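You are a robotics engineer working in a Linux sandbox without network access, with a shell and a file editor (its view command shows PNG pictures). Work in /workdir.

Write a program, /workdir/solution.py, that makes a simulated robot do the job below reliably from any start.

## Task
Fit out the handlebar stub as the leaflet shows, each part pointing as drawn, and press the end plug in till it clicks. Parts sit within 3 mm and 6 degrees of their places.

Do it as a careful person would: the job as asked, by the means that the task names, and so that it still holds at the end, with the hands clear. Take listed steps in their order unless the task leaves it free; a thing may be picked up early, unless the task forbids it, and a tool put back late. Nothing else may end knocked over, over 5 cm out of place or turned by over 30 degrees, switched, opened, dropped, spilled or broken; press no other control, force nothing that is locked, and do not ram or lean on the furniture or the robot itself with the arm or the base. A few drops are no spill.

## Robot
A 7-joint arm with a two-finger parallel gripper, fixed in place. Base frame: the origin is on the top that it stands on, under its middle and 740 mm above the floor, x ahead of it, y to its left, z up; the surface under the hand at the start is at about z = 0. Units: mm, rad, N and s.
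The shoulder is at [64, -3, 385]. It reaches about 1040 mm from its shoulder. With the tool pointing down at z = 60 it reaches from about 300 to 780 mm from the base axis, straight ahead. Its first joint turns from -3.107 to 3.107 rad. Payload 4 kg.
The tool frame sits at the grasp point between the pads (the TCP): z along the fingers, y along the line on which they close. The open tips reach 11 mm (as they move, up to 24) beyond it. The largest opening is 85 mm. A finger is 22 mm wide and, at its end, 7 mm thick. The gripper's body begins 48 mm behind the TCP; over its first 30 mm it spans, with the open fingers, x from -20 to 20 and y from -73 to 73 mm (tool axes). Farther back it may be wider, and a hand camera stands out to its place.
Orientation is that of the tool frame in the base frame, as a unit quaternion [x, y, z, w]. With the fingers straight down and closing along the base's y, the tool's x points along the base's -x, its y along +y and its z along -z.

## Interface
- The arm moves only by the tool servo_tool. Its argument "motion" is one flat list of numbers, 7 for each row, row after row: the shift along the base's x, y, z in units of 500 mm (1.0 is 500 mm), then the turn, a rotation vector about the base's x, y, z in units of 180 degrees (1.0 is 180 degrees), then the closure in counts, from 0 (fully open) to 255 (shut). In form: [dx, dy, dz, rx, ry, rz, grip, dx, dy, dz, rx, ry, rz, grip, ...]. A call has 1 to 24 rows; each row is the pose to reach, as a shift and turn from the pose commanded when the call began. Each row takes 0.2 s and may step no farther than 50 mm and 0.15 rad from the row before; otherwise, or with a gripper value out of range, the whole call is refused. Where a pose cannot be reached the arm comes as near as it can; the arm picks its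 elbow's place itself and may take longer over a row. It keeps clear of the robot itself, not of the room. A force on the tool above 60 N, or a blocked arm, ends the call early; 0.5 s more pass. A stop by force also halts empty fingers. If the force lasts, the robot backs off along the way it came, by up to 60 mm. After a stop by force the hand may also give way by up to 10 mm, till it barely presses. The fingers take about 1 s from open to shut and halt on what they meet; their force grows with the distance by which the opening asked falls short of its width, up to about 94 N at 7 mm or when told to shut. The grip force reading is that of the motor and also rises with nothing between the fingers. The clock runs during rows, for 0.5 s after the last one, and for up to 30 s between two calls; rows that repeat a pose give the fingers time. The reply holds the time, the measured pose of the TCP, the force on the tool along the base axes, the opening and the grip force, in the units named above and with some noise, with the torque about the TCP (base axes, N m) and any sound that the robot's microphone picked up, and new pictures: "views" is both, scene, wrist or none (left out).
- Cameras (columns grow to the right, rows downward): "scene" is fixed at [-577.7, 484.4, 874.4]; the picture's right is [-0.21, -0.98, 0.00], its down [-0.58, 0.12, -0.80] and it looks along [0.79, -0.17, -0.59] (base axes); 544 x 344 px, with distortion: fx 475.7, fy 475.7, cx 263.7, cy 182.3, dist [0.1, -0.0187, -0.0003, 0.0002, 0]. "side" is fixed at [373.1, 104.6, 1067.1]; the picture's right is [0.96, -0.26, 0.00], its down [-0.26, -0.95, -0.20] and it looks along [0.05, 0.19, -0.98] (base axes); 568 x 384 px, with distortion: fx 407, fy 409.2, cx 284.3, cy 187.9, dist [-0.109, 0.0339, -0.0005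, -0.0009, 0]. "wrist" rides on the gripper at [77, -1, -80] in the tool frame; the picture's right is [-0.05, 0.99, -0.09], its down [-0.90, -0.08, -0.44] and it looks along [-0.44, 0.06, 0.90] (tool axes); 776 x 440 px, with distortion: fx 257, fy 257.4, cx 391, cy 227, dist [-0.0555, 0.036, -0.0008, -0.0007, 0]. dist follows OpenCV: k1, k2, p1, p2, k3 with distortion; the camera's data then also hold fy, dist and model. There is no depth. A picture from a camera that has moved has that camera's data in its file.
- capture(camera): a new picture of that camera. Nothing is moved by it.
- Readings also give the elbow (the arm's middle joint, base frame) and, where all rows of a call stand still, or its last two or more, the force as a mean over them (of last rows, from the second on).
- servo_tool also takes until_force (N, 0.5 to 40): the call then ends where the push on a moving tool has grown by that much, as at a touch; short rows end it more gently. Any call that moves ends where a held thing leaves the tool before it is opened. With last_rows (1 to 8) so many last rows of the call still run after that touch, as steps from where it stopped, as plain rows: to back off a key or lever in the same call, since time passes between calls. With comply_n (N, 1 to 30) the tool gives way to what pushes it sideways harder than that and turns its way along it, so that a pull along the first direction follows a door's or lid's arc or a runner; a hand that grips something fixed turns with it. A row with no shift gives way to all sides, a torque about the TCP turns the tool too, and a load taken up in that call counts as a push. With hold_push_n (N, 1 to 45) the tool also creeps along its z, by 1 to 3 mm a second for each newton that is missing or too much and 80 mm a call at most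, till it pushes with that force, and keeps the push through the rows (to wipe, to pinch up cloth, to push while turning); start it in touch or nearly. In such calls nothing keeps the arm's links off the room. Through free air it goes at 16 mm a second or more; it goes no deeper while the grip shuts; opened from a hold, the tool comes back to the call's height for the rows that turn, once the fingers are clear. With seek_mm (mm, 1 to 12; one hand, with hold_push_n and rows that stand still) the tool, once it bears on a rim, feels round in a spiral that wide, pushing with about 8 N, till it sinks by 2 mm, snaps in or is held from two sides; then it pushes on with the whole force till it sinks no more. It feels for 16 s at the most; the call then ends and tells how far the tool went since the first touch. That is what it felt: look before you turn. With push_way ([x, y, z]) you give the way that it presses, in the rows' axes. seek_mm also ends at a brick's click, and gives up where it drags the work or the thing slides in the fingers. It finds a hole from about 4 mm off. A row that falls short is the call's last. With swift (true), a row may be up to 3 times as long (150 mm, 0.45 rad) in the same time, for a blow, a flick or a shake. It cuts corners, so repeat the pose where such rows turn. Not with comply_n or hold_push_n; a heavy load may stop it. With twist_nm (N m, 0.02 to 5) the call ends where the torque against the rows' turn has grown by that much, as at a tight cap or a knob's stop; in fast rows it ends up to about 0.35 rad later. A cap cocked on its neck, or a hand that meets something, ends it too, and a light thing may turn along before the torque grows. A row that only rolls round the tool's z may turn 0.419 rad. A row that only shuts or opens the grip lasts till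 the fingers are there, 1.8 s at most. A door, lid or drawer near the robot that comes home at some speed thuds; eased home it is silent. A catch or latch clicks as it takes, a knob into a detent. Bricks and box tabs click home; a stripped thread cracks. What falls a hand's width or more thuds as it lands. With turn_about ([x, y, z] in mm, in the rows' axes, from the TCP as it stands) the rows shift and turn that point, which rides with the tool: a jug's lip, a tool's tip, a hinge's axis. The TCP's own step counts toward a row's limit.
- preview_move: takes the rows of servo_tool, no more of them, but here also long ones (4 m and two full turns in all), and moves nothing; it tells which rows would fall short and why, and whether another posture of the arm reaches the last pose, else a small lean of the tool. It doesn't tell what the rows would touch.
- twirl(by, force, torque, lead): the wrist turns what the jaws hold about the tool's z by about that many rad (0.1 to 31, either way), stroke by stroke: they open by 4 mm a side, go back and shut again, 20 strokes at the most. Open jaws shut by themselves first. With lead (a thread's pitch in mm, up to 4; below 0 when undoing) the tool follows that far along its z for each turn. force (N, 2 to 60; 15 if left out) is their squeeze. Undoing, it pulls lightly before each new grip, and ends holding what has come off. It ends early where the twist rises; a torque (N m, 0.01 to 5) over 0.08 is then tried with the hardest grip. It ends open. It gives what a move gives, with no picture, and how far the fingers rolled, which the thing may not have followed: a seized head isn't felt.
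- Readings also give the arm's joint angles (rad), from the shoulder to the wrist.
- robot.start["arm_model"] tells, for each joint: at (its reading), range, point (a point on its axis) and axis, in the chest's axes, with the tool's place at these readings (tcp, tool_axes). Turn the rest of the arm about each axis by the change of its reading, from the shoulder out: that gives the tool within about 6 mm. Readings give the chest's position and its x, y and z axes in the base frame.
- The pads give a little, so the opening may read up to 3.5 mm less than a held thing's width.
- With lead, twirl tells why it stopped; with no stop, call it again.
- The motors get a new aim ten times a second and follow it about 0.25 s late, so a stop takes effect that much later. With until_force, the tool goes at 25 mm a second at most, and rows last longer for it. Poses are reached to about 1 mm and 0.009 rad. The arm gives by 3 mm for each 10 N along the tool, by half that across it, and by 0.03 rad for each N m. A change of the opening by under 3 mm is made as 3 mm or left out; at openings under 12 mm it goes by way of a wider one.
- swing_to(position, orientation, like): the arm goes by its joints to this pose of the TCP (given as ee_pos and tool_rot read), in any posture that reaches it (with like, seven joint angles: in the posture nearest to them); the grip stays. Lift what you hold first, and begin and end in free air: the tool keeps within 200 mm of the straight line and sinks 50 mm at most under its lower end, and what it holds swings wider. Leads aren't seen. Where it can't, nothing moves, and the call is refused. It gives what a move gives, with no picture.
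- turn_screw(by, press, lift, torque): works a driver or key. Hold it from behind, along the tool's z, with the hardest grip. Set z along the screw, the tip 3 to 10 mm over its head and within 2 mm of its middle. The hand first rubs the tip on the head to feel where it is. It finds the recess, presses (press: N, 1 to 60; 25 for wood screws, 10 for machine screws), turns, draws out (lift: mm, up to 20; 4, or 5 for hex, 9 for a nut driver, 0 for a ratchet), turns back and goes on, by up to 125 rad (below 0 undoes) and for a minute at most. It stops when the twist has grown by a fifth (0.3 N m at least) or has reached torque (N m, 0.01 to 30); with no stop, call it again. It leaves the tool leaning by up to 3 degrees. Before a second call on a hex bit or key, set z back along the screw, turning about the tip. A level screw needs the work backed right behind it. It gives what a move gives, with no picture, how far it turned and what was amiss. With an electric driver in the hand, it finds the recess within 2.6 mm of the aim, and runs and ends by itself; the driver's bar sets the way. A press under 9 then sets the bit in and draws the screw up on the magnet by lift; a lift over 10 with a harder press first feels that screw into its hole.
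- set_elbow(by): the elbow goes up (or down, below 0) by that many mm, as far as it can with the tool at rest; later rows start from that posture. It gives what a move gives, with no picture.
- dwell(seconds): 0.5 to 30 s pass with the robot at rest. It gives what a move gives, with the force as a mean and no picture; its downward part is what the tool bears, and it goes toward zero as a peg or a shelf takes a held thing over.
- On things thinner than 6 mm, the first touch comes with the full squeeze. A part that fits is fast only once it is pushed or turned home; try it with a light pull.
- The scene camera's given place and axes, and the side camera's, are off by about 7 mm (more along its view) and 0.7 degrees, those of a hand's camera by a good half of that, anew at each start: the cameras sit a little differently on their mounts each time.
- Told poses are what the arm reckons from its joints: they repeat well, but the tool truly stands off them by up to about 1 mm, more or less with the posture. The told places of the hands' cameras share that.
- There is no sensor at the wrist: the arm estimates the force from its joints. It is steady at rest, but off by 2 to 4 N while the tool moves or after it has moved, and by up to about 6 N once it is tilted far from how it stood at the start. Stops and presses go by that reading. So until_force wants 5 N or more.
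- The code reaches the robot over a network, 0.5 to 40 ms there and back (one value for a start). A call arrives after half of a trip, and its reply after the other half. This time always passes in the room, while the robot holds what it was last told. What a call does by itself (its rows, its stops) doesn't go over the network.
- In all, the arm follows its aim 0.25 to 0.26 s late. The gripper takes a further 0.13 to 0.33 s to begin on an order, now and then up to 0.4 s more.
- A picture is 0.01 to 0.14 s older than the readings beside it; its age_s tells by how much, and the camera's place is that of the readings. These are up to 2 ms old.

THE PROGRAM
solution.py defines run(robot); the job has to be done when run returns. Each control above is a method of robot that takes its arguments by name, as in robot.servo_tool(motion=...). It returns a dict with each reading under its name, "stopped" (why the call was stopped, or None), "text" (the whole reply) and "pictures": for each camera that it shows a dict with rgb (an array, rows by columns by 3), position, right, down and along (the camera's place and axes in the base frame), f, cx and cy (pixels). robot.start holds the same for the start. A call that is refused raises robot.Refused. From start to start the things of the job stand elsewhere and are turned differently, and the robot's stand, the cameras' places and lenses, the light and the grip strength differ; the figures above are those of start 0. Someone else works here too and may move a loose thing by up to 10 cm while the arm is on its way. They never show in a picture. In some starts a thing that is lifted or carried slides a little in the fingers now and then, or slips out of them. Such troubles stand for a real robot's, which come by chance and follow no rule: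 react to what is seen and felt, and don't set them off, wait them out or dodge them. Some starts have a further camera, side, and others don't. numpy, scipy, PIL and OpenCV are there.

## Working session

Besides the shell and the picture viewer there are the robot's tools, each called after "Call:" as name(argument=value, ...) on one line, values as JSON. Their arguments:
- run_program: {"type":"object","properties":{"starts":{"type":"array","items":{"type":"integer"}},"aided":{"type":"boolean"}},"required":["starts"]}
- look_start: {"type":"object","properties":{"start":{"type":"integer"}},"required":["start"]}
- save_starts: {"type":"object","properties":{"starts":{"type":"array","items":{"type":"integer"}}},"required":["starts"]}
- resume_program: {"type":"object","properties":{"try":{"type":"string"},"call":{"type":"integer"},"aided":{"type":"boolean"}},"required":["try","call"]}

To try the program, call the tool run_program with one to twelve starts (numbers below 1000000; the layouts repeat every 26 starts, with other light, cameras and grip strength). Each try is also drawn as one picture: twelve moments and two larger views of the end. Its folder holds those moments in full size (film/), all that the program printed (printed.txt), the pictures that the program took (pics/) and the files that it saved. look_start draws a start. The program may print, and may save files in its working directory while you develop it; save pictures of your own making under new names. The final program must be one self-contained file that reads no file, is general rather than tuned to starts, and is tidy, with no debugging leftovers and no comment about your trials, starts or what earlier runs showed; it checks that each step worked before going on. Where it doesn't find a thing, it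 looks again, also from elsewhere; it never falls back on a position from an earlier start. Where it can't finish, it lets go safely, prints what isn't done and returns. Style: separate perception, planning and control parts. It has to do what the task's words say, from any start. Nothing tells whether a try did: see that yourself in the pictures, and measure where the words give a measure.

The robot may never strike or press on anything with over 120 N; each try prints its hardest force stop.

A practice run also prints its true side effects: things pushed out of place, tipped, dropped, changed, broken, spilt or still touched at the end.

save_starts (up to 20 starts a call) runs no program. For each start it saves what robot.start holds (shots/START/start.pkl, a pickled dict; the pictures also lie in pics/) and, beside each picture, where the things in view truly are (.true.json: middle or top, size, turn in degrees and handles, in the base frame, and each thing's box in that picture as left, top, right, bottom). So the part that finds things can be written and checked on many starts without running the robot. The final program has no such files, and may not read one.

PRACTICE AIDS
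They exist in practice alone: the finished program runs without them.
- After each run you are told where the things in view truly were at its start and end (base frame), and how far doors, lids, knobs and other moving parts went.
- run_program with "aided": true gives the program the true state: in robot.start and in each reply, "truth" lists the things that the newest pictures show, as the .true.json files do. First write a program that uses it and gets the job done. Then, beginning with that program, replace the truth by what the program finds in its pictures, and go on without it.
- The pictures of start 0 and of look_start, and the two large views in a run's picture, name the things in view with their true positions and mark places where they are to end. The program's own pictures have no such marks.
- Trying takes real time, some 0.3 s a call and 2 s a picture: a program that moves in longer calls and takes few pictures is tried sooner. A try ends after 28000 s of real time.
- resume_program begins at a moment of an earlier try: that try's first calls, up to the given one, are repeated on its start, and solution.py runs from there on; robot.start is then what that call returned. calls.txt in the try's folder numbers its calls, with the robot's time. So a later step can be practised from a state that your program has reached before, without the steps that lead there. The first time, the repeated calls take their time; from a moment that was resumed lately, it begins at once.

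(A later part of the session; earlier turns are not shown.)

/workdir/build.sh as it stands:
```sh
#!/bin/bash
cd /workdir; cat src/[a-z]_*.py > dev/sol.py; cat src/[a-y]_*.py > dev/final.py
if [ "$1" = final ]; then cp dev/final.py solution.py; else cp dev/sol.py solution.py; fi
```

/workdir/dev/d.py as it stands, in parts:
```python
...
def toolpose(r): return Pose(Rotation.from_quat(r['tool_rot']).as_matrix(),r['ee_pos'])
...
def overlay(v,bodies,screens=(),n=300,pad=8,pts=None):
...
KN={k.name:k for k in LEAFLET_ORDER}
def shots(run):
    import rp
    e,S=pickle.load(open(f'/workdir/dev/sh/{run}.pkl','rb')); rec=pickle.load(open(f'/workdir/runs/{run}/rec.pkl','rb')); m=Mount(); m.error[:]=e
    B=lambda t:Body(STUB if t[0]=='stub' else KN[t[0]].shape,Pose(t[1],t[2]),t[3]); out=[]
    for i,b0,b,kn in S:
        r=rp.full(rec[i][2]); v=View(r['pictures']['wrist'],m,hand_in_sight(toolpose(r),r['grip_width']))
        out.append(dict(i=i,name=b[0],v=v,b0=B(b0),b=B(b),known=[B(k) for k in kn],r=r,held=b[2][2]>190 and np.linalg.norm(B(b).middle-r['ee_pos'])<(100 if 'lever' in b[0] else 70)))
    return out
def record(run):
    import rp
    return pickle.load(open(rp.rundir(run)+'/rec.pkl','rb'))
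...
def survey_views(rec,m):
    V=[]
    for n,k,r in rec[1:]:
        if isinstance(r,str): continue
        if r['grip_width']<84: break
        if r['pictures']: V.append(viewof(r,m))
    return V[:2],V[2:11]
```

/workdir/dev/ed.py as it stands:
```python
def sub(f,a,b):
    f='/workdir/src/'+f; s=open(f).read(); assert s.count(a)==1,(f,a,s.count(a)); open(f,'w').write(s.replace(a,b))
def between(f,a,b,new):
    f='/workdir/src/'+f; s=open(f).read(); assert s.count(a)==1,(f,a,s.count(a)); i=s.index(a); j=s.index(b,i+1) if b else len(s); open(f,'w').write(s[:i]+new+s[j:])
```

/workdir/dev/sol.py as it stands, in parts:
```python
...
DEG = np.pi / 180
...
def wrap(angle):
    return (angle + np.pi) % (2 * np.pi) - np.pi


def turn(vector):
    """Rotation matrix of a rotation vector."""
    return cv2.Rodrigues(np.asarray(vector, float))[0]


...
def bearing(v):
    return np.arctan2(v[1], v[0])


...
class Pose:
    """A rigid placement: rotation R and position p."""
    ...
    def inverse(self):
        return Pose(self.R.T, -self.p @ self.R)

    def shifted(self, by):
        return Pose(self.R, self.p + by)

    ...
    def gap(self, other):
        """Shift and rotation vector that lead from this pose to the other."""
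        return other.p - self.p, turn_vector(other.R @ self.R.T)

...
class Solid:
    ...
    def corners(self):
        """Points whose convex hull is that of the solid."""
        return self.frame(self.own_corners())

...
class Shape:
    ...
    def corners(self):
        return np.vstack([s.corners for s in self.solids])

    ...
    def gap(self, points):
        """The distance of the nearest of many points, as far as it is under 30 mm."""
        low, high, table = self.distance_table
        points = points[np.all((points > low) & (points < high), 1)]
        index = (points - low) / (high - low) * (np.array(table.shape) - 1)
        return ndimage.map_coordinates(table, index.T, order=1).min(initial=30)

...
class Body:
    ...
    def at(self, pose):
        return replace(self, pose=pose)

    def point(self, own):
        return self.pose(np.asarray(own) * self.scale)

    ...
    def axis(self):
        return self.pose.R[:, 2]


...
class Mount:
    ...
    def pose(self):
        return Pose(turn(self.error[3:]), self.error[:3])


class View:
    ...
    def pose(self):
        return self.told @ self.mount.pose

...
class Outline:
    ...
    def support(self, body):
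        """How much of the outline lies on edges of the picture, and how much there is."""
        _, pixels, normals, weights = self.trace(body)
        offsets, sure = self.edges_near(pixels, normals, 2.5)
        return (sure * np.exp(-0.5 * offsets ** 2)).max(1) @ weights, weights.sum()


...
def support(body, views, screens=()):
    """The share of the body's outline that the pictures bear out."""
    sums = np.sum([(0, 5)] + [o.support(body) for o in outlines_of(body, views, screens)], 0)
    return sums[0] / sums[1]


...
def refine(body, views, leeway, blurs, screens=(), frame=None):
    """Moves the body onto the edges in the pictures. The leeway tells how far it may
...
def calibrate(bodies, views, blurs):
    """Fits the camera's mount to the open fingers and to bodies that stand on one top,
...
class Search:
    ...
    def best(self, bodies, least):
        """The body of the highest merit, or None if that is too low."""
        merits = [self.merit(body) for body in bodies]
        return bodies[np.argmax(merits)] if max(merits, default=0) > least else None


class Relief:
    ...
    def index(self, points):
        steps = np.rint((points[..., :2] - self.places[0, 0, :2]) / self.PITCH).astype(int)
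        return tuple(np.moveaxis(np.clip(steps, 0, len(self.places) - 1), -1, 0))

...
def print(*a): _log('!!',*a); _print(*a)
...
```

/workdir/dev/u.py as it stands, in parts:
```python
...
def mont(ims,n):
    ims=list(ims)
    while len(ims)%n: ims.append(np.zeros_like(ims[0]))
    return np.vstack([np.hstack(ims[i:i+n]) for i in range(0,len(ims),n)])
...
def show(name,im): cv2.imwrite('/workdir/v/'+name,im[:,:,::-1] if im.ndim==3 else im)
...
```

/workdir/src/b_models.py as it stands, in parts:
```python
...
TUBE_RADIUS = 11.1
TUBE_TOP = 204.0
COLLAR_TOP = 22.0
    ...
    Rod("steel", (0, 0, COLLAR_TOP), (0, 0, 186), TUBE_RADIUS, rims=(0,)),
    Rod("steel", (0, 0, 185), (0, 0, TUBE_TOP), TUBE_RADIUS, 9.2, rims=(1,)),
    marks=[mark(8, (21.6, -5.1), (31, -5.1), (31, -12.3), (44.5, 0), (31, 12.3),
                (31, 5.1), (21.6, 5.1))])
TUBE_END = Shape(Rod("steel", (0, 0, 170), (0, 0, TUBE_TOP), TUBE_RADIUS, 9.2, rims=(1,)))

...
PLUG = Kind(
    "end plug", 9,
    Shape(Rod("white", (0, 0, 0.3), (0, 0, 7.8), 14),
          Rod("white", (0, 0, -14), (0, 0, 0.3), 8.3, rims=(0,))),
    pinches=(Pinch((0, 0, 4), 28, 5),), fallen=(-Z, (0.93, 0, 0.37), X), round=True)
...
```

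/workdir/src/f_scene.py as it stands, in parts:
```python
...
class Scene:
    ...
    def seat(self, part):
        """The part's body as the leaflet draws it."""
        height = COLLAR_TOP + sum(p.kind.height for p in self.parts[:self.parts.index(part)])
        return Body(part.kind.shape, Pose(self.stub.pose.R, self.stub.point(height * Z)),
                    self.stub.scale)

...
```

```bash
cd /workdir && python - <<'E'
import sys; sys.path.insert(0,'dev')
from ed import *
sub('b_models.py','TUBE_TOP = 204.0','TUBE_TOP = 206.5')
sub('b_models.py','TUBE_RADIUS, 9.2, rims=(1,)),','TUBE_RADIUS, 8.9, rims=(1,)),')
sub('b_models.py','TUBE_RADIUS, 9.2, rims=(1,)))','TUBE_RADIUS, 8.9, rims=(1,)))')
sub('f_scene.py','''        height = COLLAR_TOP + sum(p.kind.height for p in self.parts[:self.parts.index(part)])
''','''        below = sum(p.kind.height for p in self.parts[:self.parts.index(part)])
        height = TUBE_TOP if part.kind is PLUG else COLLAR_TOP + below
''')
E
./build.sh; cat >> dev/d.py <<'E'
def episodes(run):
    S=shots(run); rec=record(run); E=[]; cur=None
    for s in S:
        low=s['b'].corners[:,2].min()<s['known'][0].pose.p[2]+5
        if low:
            if cur is None or cur['hand'] or s['r']['ee_pos'][2]>cur['top'][-1]['r']['ee_pos'][2]: cur=dict(name=s['name'],top=[],hand=[]); E.append(cur)
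            cur['top'].append(s)
        elif cur and s['name']==cur['name'] and (not cur['hand'] or abs(s['r']['grip_width']-cur['hand'][0]['r']['grip_width'])<3): cur['hand'].append(s)
    for e in E:
        i=e['top'][-1]['i']; w=rec[i][2]['grip_width']
        if e['hand']:
            while rec[i][2]['grip_width']>w-3: i+=1
            e['closed']=toolpose(rec[i][2]); i=e['hand'][-1]['i']; w=rec[i][2]['grip_width']; on=[]
            while i<len(rec) and rec[i][0]=='servo_tool' and rec[i][2]['grip_width']<w+4:
                r=rec[i][2]
                if r['ee_pos'][2]<e['hand'][-1]['r']['ee_pos'][2]-(12 if 'plug' in e['name'] else 22): on.append(np.array(r['ee_pos']))
                i+=1
            e['on']=np.mean(on,0) if on else None
    return E,rec
E
cat > dev/t15.py <<'E'
from d import *
for run in sys.argv[1:]:
    E,rec=episodes(run); m=E[0]['top'][0]['v'].mount; _,V=survey_views(rec,m); s0=E[0]['top'][0]
    st=calibrate(s0['known']+[s0['b0']],V,(3,2,1.5,1,0.7))[0]; print(run,round(st.scale,3),st.pose.p.round(1))
    for e in E:
        if not e['hand'] or e['on'] is None: continue
        k=KN[e['name']]; b=replace(e['top'][0]['b'],scale=st.scale); kn=[st]+e['top'][0]['known'][1:]
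        b=b.at(b.pose.shifted(Z*(st.pose.p[2]+(14*st.scale if k is PLUG else 0)-b.pose.p[2])))
        out=[]
        for sl,zs in ((slice(0,4),0.3),(slice(1,4),0.3),(slice(1,3),0.05)):
            b1=refine(b,[s['v'] for s in e['top'][sl]],(1.5,1.5,zs,0,0,2*DEG),(3,2,1.2,0.8),kn)
            T=e['closed']; y=T.R[:,1]; pc=min((b1.point(p.centre) for p in k.pinches),key=lambda c:np.linalg.norm(c-T((0,0,14))))
            hold=T.inverse()@b1.pose.shifted(y*(y@(T.p-pc)))
            H=e['hand'][-1]['v'].hand.pose; bh=b1.at(H@hold); hv=[s['v'] for s in e['hand']]
            bh2=refine(bh,hv[-1:],(0.1,0.1,0.1,0.05*DEG,0.1*DEG,0.2*DEG),(2,1.2,0.8),kn,H@Pose(p=14*Z))
            end=replace(st,shape=TUBE_END)
            class Sc:
                def hides(s,p,eye):
                    v=min(hv,key=lambda v:np.linalg.norm(v.pose.p-eye)); return b1.at(v.hand.pose@hold).hides(p,eye)
            t=refine(end,hv,(0.3,0.3,0.15,0,0,0),(2.5,1.5,1),kn[1:]+[Sc()])
            F=np.array([np.cross(H.R[:,1],-Z),H.R[:,1]])
            err=lambda bb,tt:(F@(tt.pose.p-bb.pose.p+H.p-e['on'])).round(1).tolist()
            out.append(f"{err(bh,end)} {err(bh2,end)} {err(bh2,t)} z{b1.pose.p[2]-b.pose.p[2]:.1f}")
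        print(f"  {k.name[:6]:6} {np.degrees(np.arcsin(-H.R[2,0])):3.0f}",' | '.join(out).replace(', ',','))
E
(python dev/t15.py 014_start4 014_start9 > /tmp/a & python dev/t15.py 014_start1 014_start7 011_start5 > /tmp/b; wait); cat /tmp/a /tmp/b
```

```text
014_start4 0.993 [458.6 278.5  -1.3]
  brake  -10 [-158.3,-114.0] [-158.4,-114.1] [-158.4,-114.1] z0.8 | [-158.2,-114.1] [-158.4,-114.1] [-158.4,-114.1] z0.8 | [-158.3,-114.1] [-158.4,-114.1] [-158.4,-114.1] z0.0
  gear s  25 [-0.7,-0.7] [-0.7,-0.6] [-0.8,-0.3] z0.4 | [-0.7,-0.7] [-0.7,-0.6] [-0.8,-0.3] z0.4 | [-0.2,-0.6] [-0.2,-0.6] [-0.3,-0.3] z0.0
  brake  -10 [0.2,0.1] [-0.1,-0.1] [0.2,-0.3] z0.6 | [0.1,0.1] [-0.1,-0.1] [0.2,-0.3] z0.6 | [0.3,0.1] [0.0,-0.1] [0.3,-0.3] z0.0
  bell     0 [128.7,-253.0] [128.5,-253.0] [128.1,-253.1] z0.8 | [128.8,-253.0] [128.6,-253.0] [128.2,-253.1] z0.7 | [129.3,-253.0] [129.2,-253.0] [128.8,-253.1] z0.0
  bell    45 [-0.1,-0.6] [-0.1,-0.6] [-0.6,-0.2] z0.7 | [-0.4,-0.6] [-0.4,-0.6] [-0.9,-0.2] z0.8 | [0.7,-0.6] [0.7,-0.6] [0.2,-0.2] z0.1
  lock r  45 [295.7,-5.1] [295.7,-5.0] [295.2,-5.2] z1.0 | [295.5,-5.1] [295.5,-5.0] [295.0,-5.2] z1.1 | [296.8,-5.1] [296.9,-5.0] [296.4,-5.2] z0.0
  lock r  45 [0.7,-1.5] [0.7,-1.4] [0.6,-0.7] z0.5 | [0.7,-1.5] [0.7,-1.4] [0.6,-0.7] z0.5 | [1.3,-1.5] [1.3,-1.4] [1.2,-0.7] z0.0
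  rubber   6 [-0.2,-0.2] [-0.2,-0.2] [-0.1,-0.3] z0.3 | [-0.2,-0.2] [-0.2,-0.2] [-0.2,-0.3] z0.4 | [-0.1,-0.2] [-0.1,-0.2] [0.0,-0.3] z0.0
  lock r  -0 [-0.1,0.3] [0.1,0.4] [-0.4,0.1] z0.2 | [-0.2,0.3] [0.1,0.4] [-0.4,0.1] z0.3 | [-0.1,0.3] [0.2,0.3] [-0.3,0.1] z0.0
  bar en  -5 [-0.0,-0.9] [-0.2,-1.0] [0.1,-0.8] z0.3 | [-0.1,-0.9] [-0.3,-1.0] [0.0,-0.8] z0.3 | [0.1,-0.9] [-0.0,-1.0] [0.2,-0.8] z-0.0
  end pl  -0 [0.0,1.4] [0.0,1.4] [-0.1,1.2] z-0.1 | [0.0,1.4] [0.0,1.4] [-0.1,1.2] z-0.1 | [-0.1,1.4] [-0.1,1.4] [-0.2,1.2] z-0.0
014_start9 0.913 [491.3 184.   -8.4]
  rubber   0 [-39.1,-240.3] [-39.1,-240.2] [-39.2,-240.2] z0.1 | [-39.1,-240.3] [-39.2,-240.2] [-39.2,-240.2] z0.1 | [-39.2,-240.3] [-39.2,-240.2] [-39.3,-240.2] z-0.0
  gear s  30 [5.8,-257.2] [5.8,-257.1] [5.6,-257.2] z0.4 | [5.8,-257.2] [5.7,-257.1] [5.6,-257.2] z0.4 | [6.0,-257.2] [5.9,-257.1] [5.8,-257.2] z0.0
  gear s  25 [0.8,-0.5] [0.8,-0.5] [0.7,-0.6] z0.4 | [0.8,-0.5] [0.7,-0.5] [0.6,-0.6] z0.5 | [1.2,-0.5] [1.2,-0.5] [1.1,-0.6] z0.0
  brake  -10 [1.1,-0.2] [0.9,-0.1] [0.9,-0.3] z0.3 | [1.1,-0.2] [0.9,-0.2] [0.9,-0.3] z0.3 | [1.1,-0.2] [0.9,-0.1] [0.9,-0.3] z0.0
014_start1 1.024 [545.8 240.9  -6.7]
  gear s  -0 [-103.0,201.5] [-103.1,201.7] [-103.1,201.7] z0.6 | [-103.0,201.5] [-103.1,201.7] [-103.1,201.7] z0.6 | [-102.5,201.5] [-102.7,201.7] [-102.7,201.7] z0.0
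  gear s  25 [-0.7,-0.4] [-0.6,-0.5] [-0.6,-0.6] z0.6 | [-0.6,-0.4] [-0.6,-0.5] [-0.6,-0.6] z0.6 | [-0.1,-0.4] [-0.1,-0.6] [-0.0,-0.6] z0.0
  brake  -15 [-243.2,122.6] [-243.1,122.7] [-242.9,122.8] z0.8 | [-243.2,122.6] [-243.1,122.7] [-242.9,122.8] z0.8 | [-243.3,122.6] [-243.3,122.7] [-243.1,122.8] z0.0
  brake  -10 [2.1,-1.2] [2.7,-1.2] [2.8,-1.6] z0.8 | [2.1,-1.2] [2.7,-1.2] [2.9,-1.6] z0.8 | [2.2,-1.2] [2.8,-1.1] [3.1,-1.6] z0.0
  bell   -35 [88.8,-149.9] [89.0,-149.9] [88.9,-149.9] z0.3 | [88.8,-149.9] [89.0,-149.9] [88.9,-149.9] z0.3 | [88.9,-149.9] [89.1,-150.0] [89.0,-150.0] z0.0
  bell    45 [0.1,0.2] [0.1,0.3] [-0.0,0.0] z0.2 | [0.0,0.2] [0.0,0.3] [-0.2,0.0] z0.2 | [0.2,0.2] [0.3,0.3] [0.1,0.0] z0.0
014_start7 1.027 [ 275.2 -290.4   -6.6]
  gear s  -0 [-234.7,108.8] [-234.6,108.8] [-234.6,108.8] z0.8 | [-234.6,108.7] [-234.5,108.8] [-234.5,108.8] z0.7 | [-234.0,108.7] [-233.9,108.8] [-233.9,108.8] z0.0
  gear s  45 [0.8,0.1] [0.8,0.1] [0.4,-0.1] z1.7 | [1.0,0.1] [1.0,0.1] [0.6,-0.1] z1.6 | [3.1,0.1] [3.1,0.1] [2.7,-0.1] z0.1
  brake  -10 [-0.1,-0.4] [-0.2,-0.5] [0.1,-0.5] z0.5 | [-0.1,-0.4] [-0.2,-0.5] [0.0,-0.5] z0.5 | [-0.1,-0.5] [-0.2,-0.5] [0.1,-0.5] z0.0
011_start5 1.016 [345.6 261.1  -5.4]
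  gear s  25 [-1.1,0.5] [-1.1,0.5] [-1.3,0.7] z0.7 | [-1.1,0.5] [-1.1,0.5] [-1.3,0.7] z0.7 | [-0.5,0.5] [-0.5,0.5] [-0.7,0.7] z0.0
  brake  -20 [0.3,-0.3] [0.4,-0.0] [0.1,-0.0] z0.4 | [0.3,-0.3] [0.4,-0.0] [0.1,-0.0] z0.4 | [0.3,-0.2] [0.4,0.0] [0.1,0.0] z0.0
  bell    47 [0.9,0.1] [0.9,0.1] [0.5,0.0] z0.5 | [0.7,0.1] [0.7,0.1] [0.3,0.0] z0.5 | [1.3,0.1] [1.3,0.1] [0.9,0.0] z0.0
  lock r  45 [1.2,-0.4] [1.2,-0.4] [1.1,-0.6] z0.5 | [1.1,-0.4] [1.1,-0.4] [1.0,-0.6] z0.6 | [1.7,-0.4] [1.6,-0.4] [1.5,-0.6] z0.0
  rubber   6 [-0.4,4.2] [-0.4,4.2] [-0.5,4.1] z0.3 | [-0.4,4.2] [-0.3,4.2] [-0.5,4.1] z0.3 | [-0.3,4.2] [-0.3,4.2] [-0.4,4.1] z-0.0
```

```bash
cd /workdir && cat > dev/t16.py <<'E'
from d import *
ims=[]
def terr(b,s):
    T=[t for t in s['r'].get('truth',[]) if t['name'].endswith(s['name'])]
    if not T: return ''
    c=(b.corners.min(0)+b.corners.max(0))/2; t=min(T,key=lambda t:np.linalg.norm(t['centre']-c))
    return f"err {(c-t['centre']).round(1)} yaw {0 if KN[s['name']].round else wrap(bearing(b.pose.R[:,0])-t['yaw']*DEG)/DEG:.1f} tilt {np.arccos(min(1,abs(b.axis[2])))/DEG:.1f}/{t.get('tilt')}"
for run in sys.argv[2:]:
    E,rec=episodes(run)
    for e in E:
        if not e['hand']: continue
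        k=KN[e['name']]; s=e['hand'][0]; v=s['v']; kn=s['known']
        b1=refine(e['top'][0]['b'],[s['v'] for s in e['top']],(1.5,1.5,0.3,0,0,2*DEG),(3,2,1.2,0.8),kn)
        T=e['closed']; y=T.R[:,1]; pc=min((b1.point(p.centre) for p in k.pinches),key=lambda c:np.linalg.norm(c-T((0,0,14))))
        H=v.hand.pose; b=b1.at(H@T.inverse()@b1.pose.shifted(y*(y@(T.p-pc)))); F=H@Pose(p=14*Z); t0=time.time()
        still=refine(b,[v],(0.1,0.1,0.1)+(0.1*DEG,)*3,(1.2,0.8),kn,F)
        C=[]
        for nudge in [np.zeros(6)]+[sg*n for n in np.diag([7,0,7,.15,.15,.15]) if n.any() for sg in(-1,1)]:
            b2=b.at(F@Pose(turn(nudge[3:]),nudge[:3])@F.inverse()@b.pose)
            C.append(refine(b2,[v],(1.5,0.05,1.5)+(2*DEG,)*3,(8,5,3,2,1.2,0.8),kn,F))
        sup=[support(c,[v],kn) for c in C]; best=C[np.argmax(sup)]; s0=support(still,[v],kn); d,r=still.pose.gap(best.pose)
        print(run[4:],s['i'],f"{k.name[:6]} {s0:.2f} +{max(sup)-s0:.2f} k{np.argmax(sup)}",(d@F.R).round(0),(r@F.R/DEG).round(0),terr(best,s) if max(sup)-s0>0.03 else '')
        if max(sup)-s0>0.04: ims+=[overlay(v,[still],kn,n=400),overlay(v,[best],kn,n=400)]
print(time.time()-t0)
if ims: show(sys.argv[1],mont(ims[:12],4))
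E
(python dev/t16.py a.jpg 014_start4 014_start9 > /tmp/a & python dev/t16.py b.jpg 014_start1 014_start7 011_start5 > /tmp/b; wait); cat /tmp/a /tmp/b
```

```text
start4 47 brake  0.59 +0.04 k9 [ 0.  0. -0.] [-0.  1. -1.] err [ 0.5 -0.2  0.8] yaw 0.8 tilt 0.8/0
start4 70 gear s 0.54 +0.01 k7 [ 0.  0. -0.] [-0.  0.  0.] 
start4 95 brake  0.59 +0.04 k1 [1. 0. 1.] [-0.  2. -0.] err [ 0.8 -1.4 -2.8] yaw 0.5 tilt 2.3/0
start4 126 bell 0.55 +0.03 k0 [-0.  0.  0.] [-0. -1. -0.] 
start4 147 bell 0.59 +0.01 k8 [ 2.  0. -3.] [0. 2. 0.] 
start4 174 lock r 0.51 +0.04 k7 [-0. -0. -0.] [ 0. -2. -0.] err [-0.2  0.4  0.8] yaw 0.0 tilt 1.8/0
start4 199 lock r 0.51 +0.06 k7 [-1. -0.  0.] [ 0. -2. -0.] err [-0.4  0.   1.5] yaw 0.0 tilt 1.7/0
start4 229 rubber 0.64 +0.08 k1 [-1.  0.  2.] [-0.  1.  1.] err [-2.6  0.1 -2. ] yaw 0.0 tilt 1.2/1
start4 258 lock r 0.67 +0.05 k10 [ 1. -0. -1.] [0. 1. 9.] err [0.3 0.2 2.3] yaw 0.0 tilt 1.2/0
start4 285 bar en 0.53 +-0.01 k3 [ 0. -0. -0.] [1. 0. 0.] 
start4 312 end pl 0.45 +0.05 k1 [-2. -0.  2.] [0. 1. 0.] err [-1.8  0.4 -1.6] yaw 0.0 tilt 1.2/0
start9 41 rubber 0.29 +0.46 k4 [-1. -0.  9.] [0. 1. 0.] err [-2.4  0.5 -1.5] yaw 0.0 tilt 0.5/0
start9 63 gear s 0.28 +0.29 k7 [4. 0. 5.] [ 1.  5. -1.] err [-1.   0.3  0.4] yaw 0.3 tilt 5.3/4
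start9 99 gear s 0.52 +0.04 k7 [ 0. -0.  1.] [ 2.  0. -1.] err [-0.3 -0.3  0.2] yaw -0.1 tilt 1.9/1
start9 131 brake  0.62 +0.06 k0 [ 1. -0. -0.] [-0.  0. -1.] err [-0.2  0.7  0.6] yaw 0.4 tilt 0.5/0
start9 165 bell 0.45 +0.18 k5 [ 0.  0. -0.] [-9.  3. -7.] err [ 1.3 -0.2  0. ] yaw 1.5 tilt 3.3/5
0.41199803352355957
start1 42 gear s 0.30 +0.24 k10 [-0.  0.  5.] [-1.  2.  0.] err [ 2.9 -1.3 -1.1] yaw -0.0 tilt 2.7/3
start1 67 gear s 0.59 +0.03 k4 [-1. -0.  2.] [ 1.  1. -1.] 
start1 98 brake  0.32 +0.34 k7 [-11.  -0.   6.] [-0. -7. -1.] err [ 1.7 -0.7  1.7] yaw 0.2 tilt 7.0/7
start1 131 brake  0.41 +0.24 k5 [-5. -0.  4.] [-0. -3. -1.] err [-0.3 -0.4 -0.1] yaw 1.4 tilt 3.2/3
start1 161 bell 0.71 +0.02 k9 [-1.  0.  0.] [ 0.  0. -0.] 
start1 184 bell 0.67 +0.02 k1 [-1.  0.  1.] [-0. -0. -0.] 
start7 65 gear s 0.61 +0.01 k9 [ 0.  0. -0.] [ 0.  1. -0.] 
start7 89 gear s 0.61 +0.10 k10 [ 2.  0. -1.] [4. 5. 4.] err [ 1.3 -0.8 -1.9] yaw -5.7 tilt 4.9/0
start7 117 brake  0.64 +0.02 k5 [0. 0. 0.] [-0.  0. -0.] 
start5 42 gear s 0.49 +0.01 k7 [-0. -0.  1.] [-0.  1.  0.] 
start5 68 brake  0.60 +0.03 k2 [ 0. -0. -3.] [ 0. -1.  1.] 
start5 97 bell 0.49 +0.13 k1 [-2.  0.  3.] [-0.  2.  0.] 
start5 125 lock r 0.48 +0.11 k7 [-0.  0. -1.] [-1. -3.  0.] 
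start5 173 rubber 0.17 +0.20 k1 [-13.  -0.   8.] [ 0. -4. -2.] 
0.36811327934265137
```

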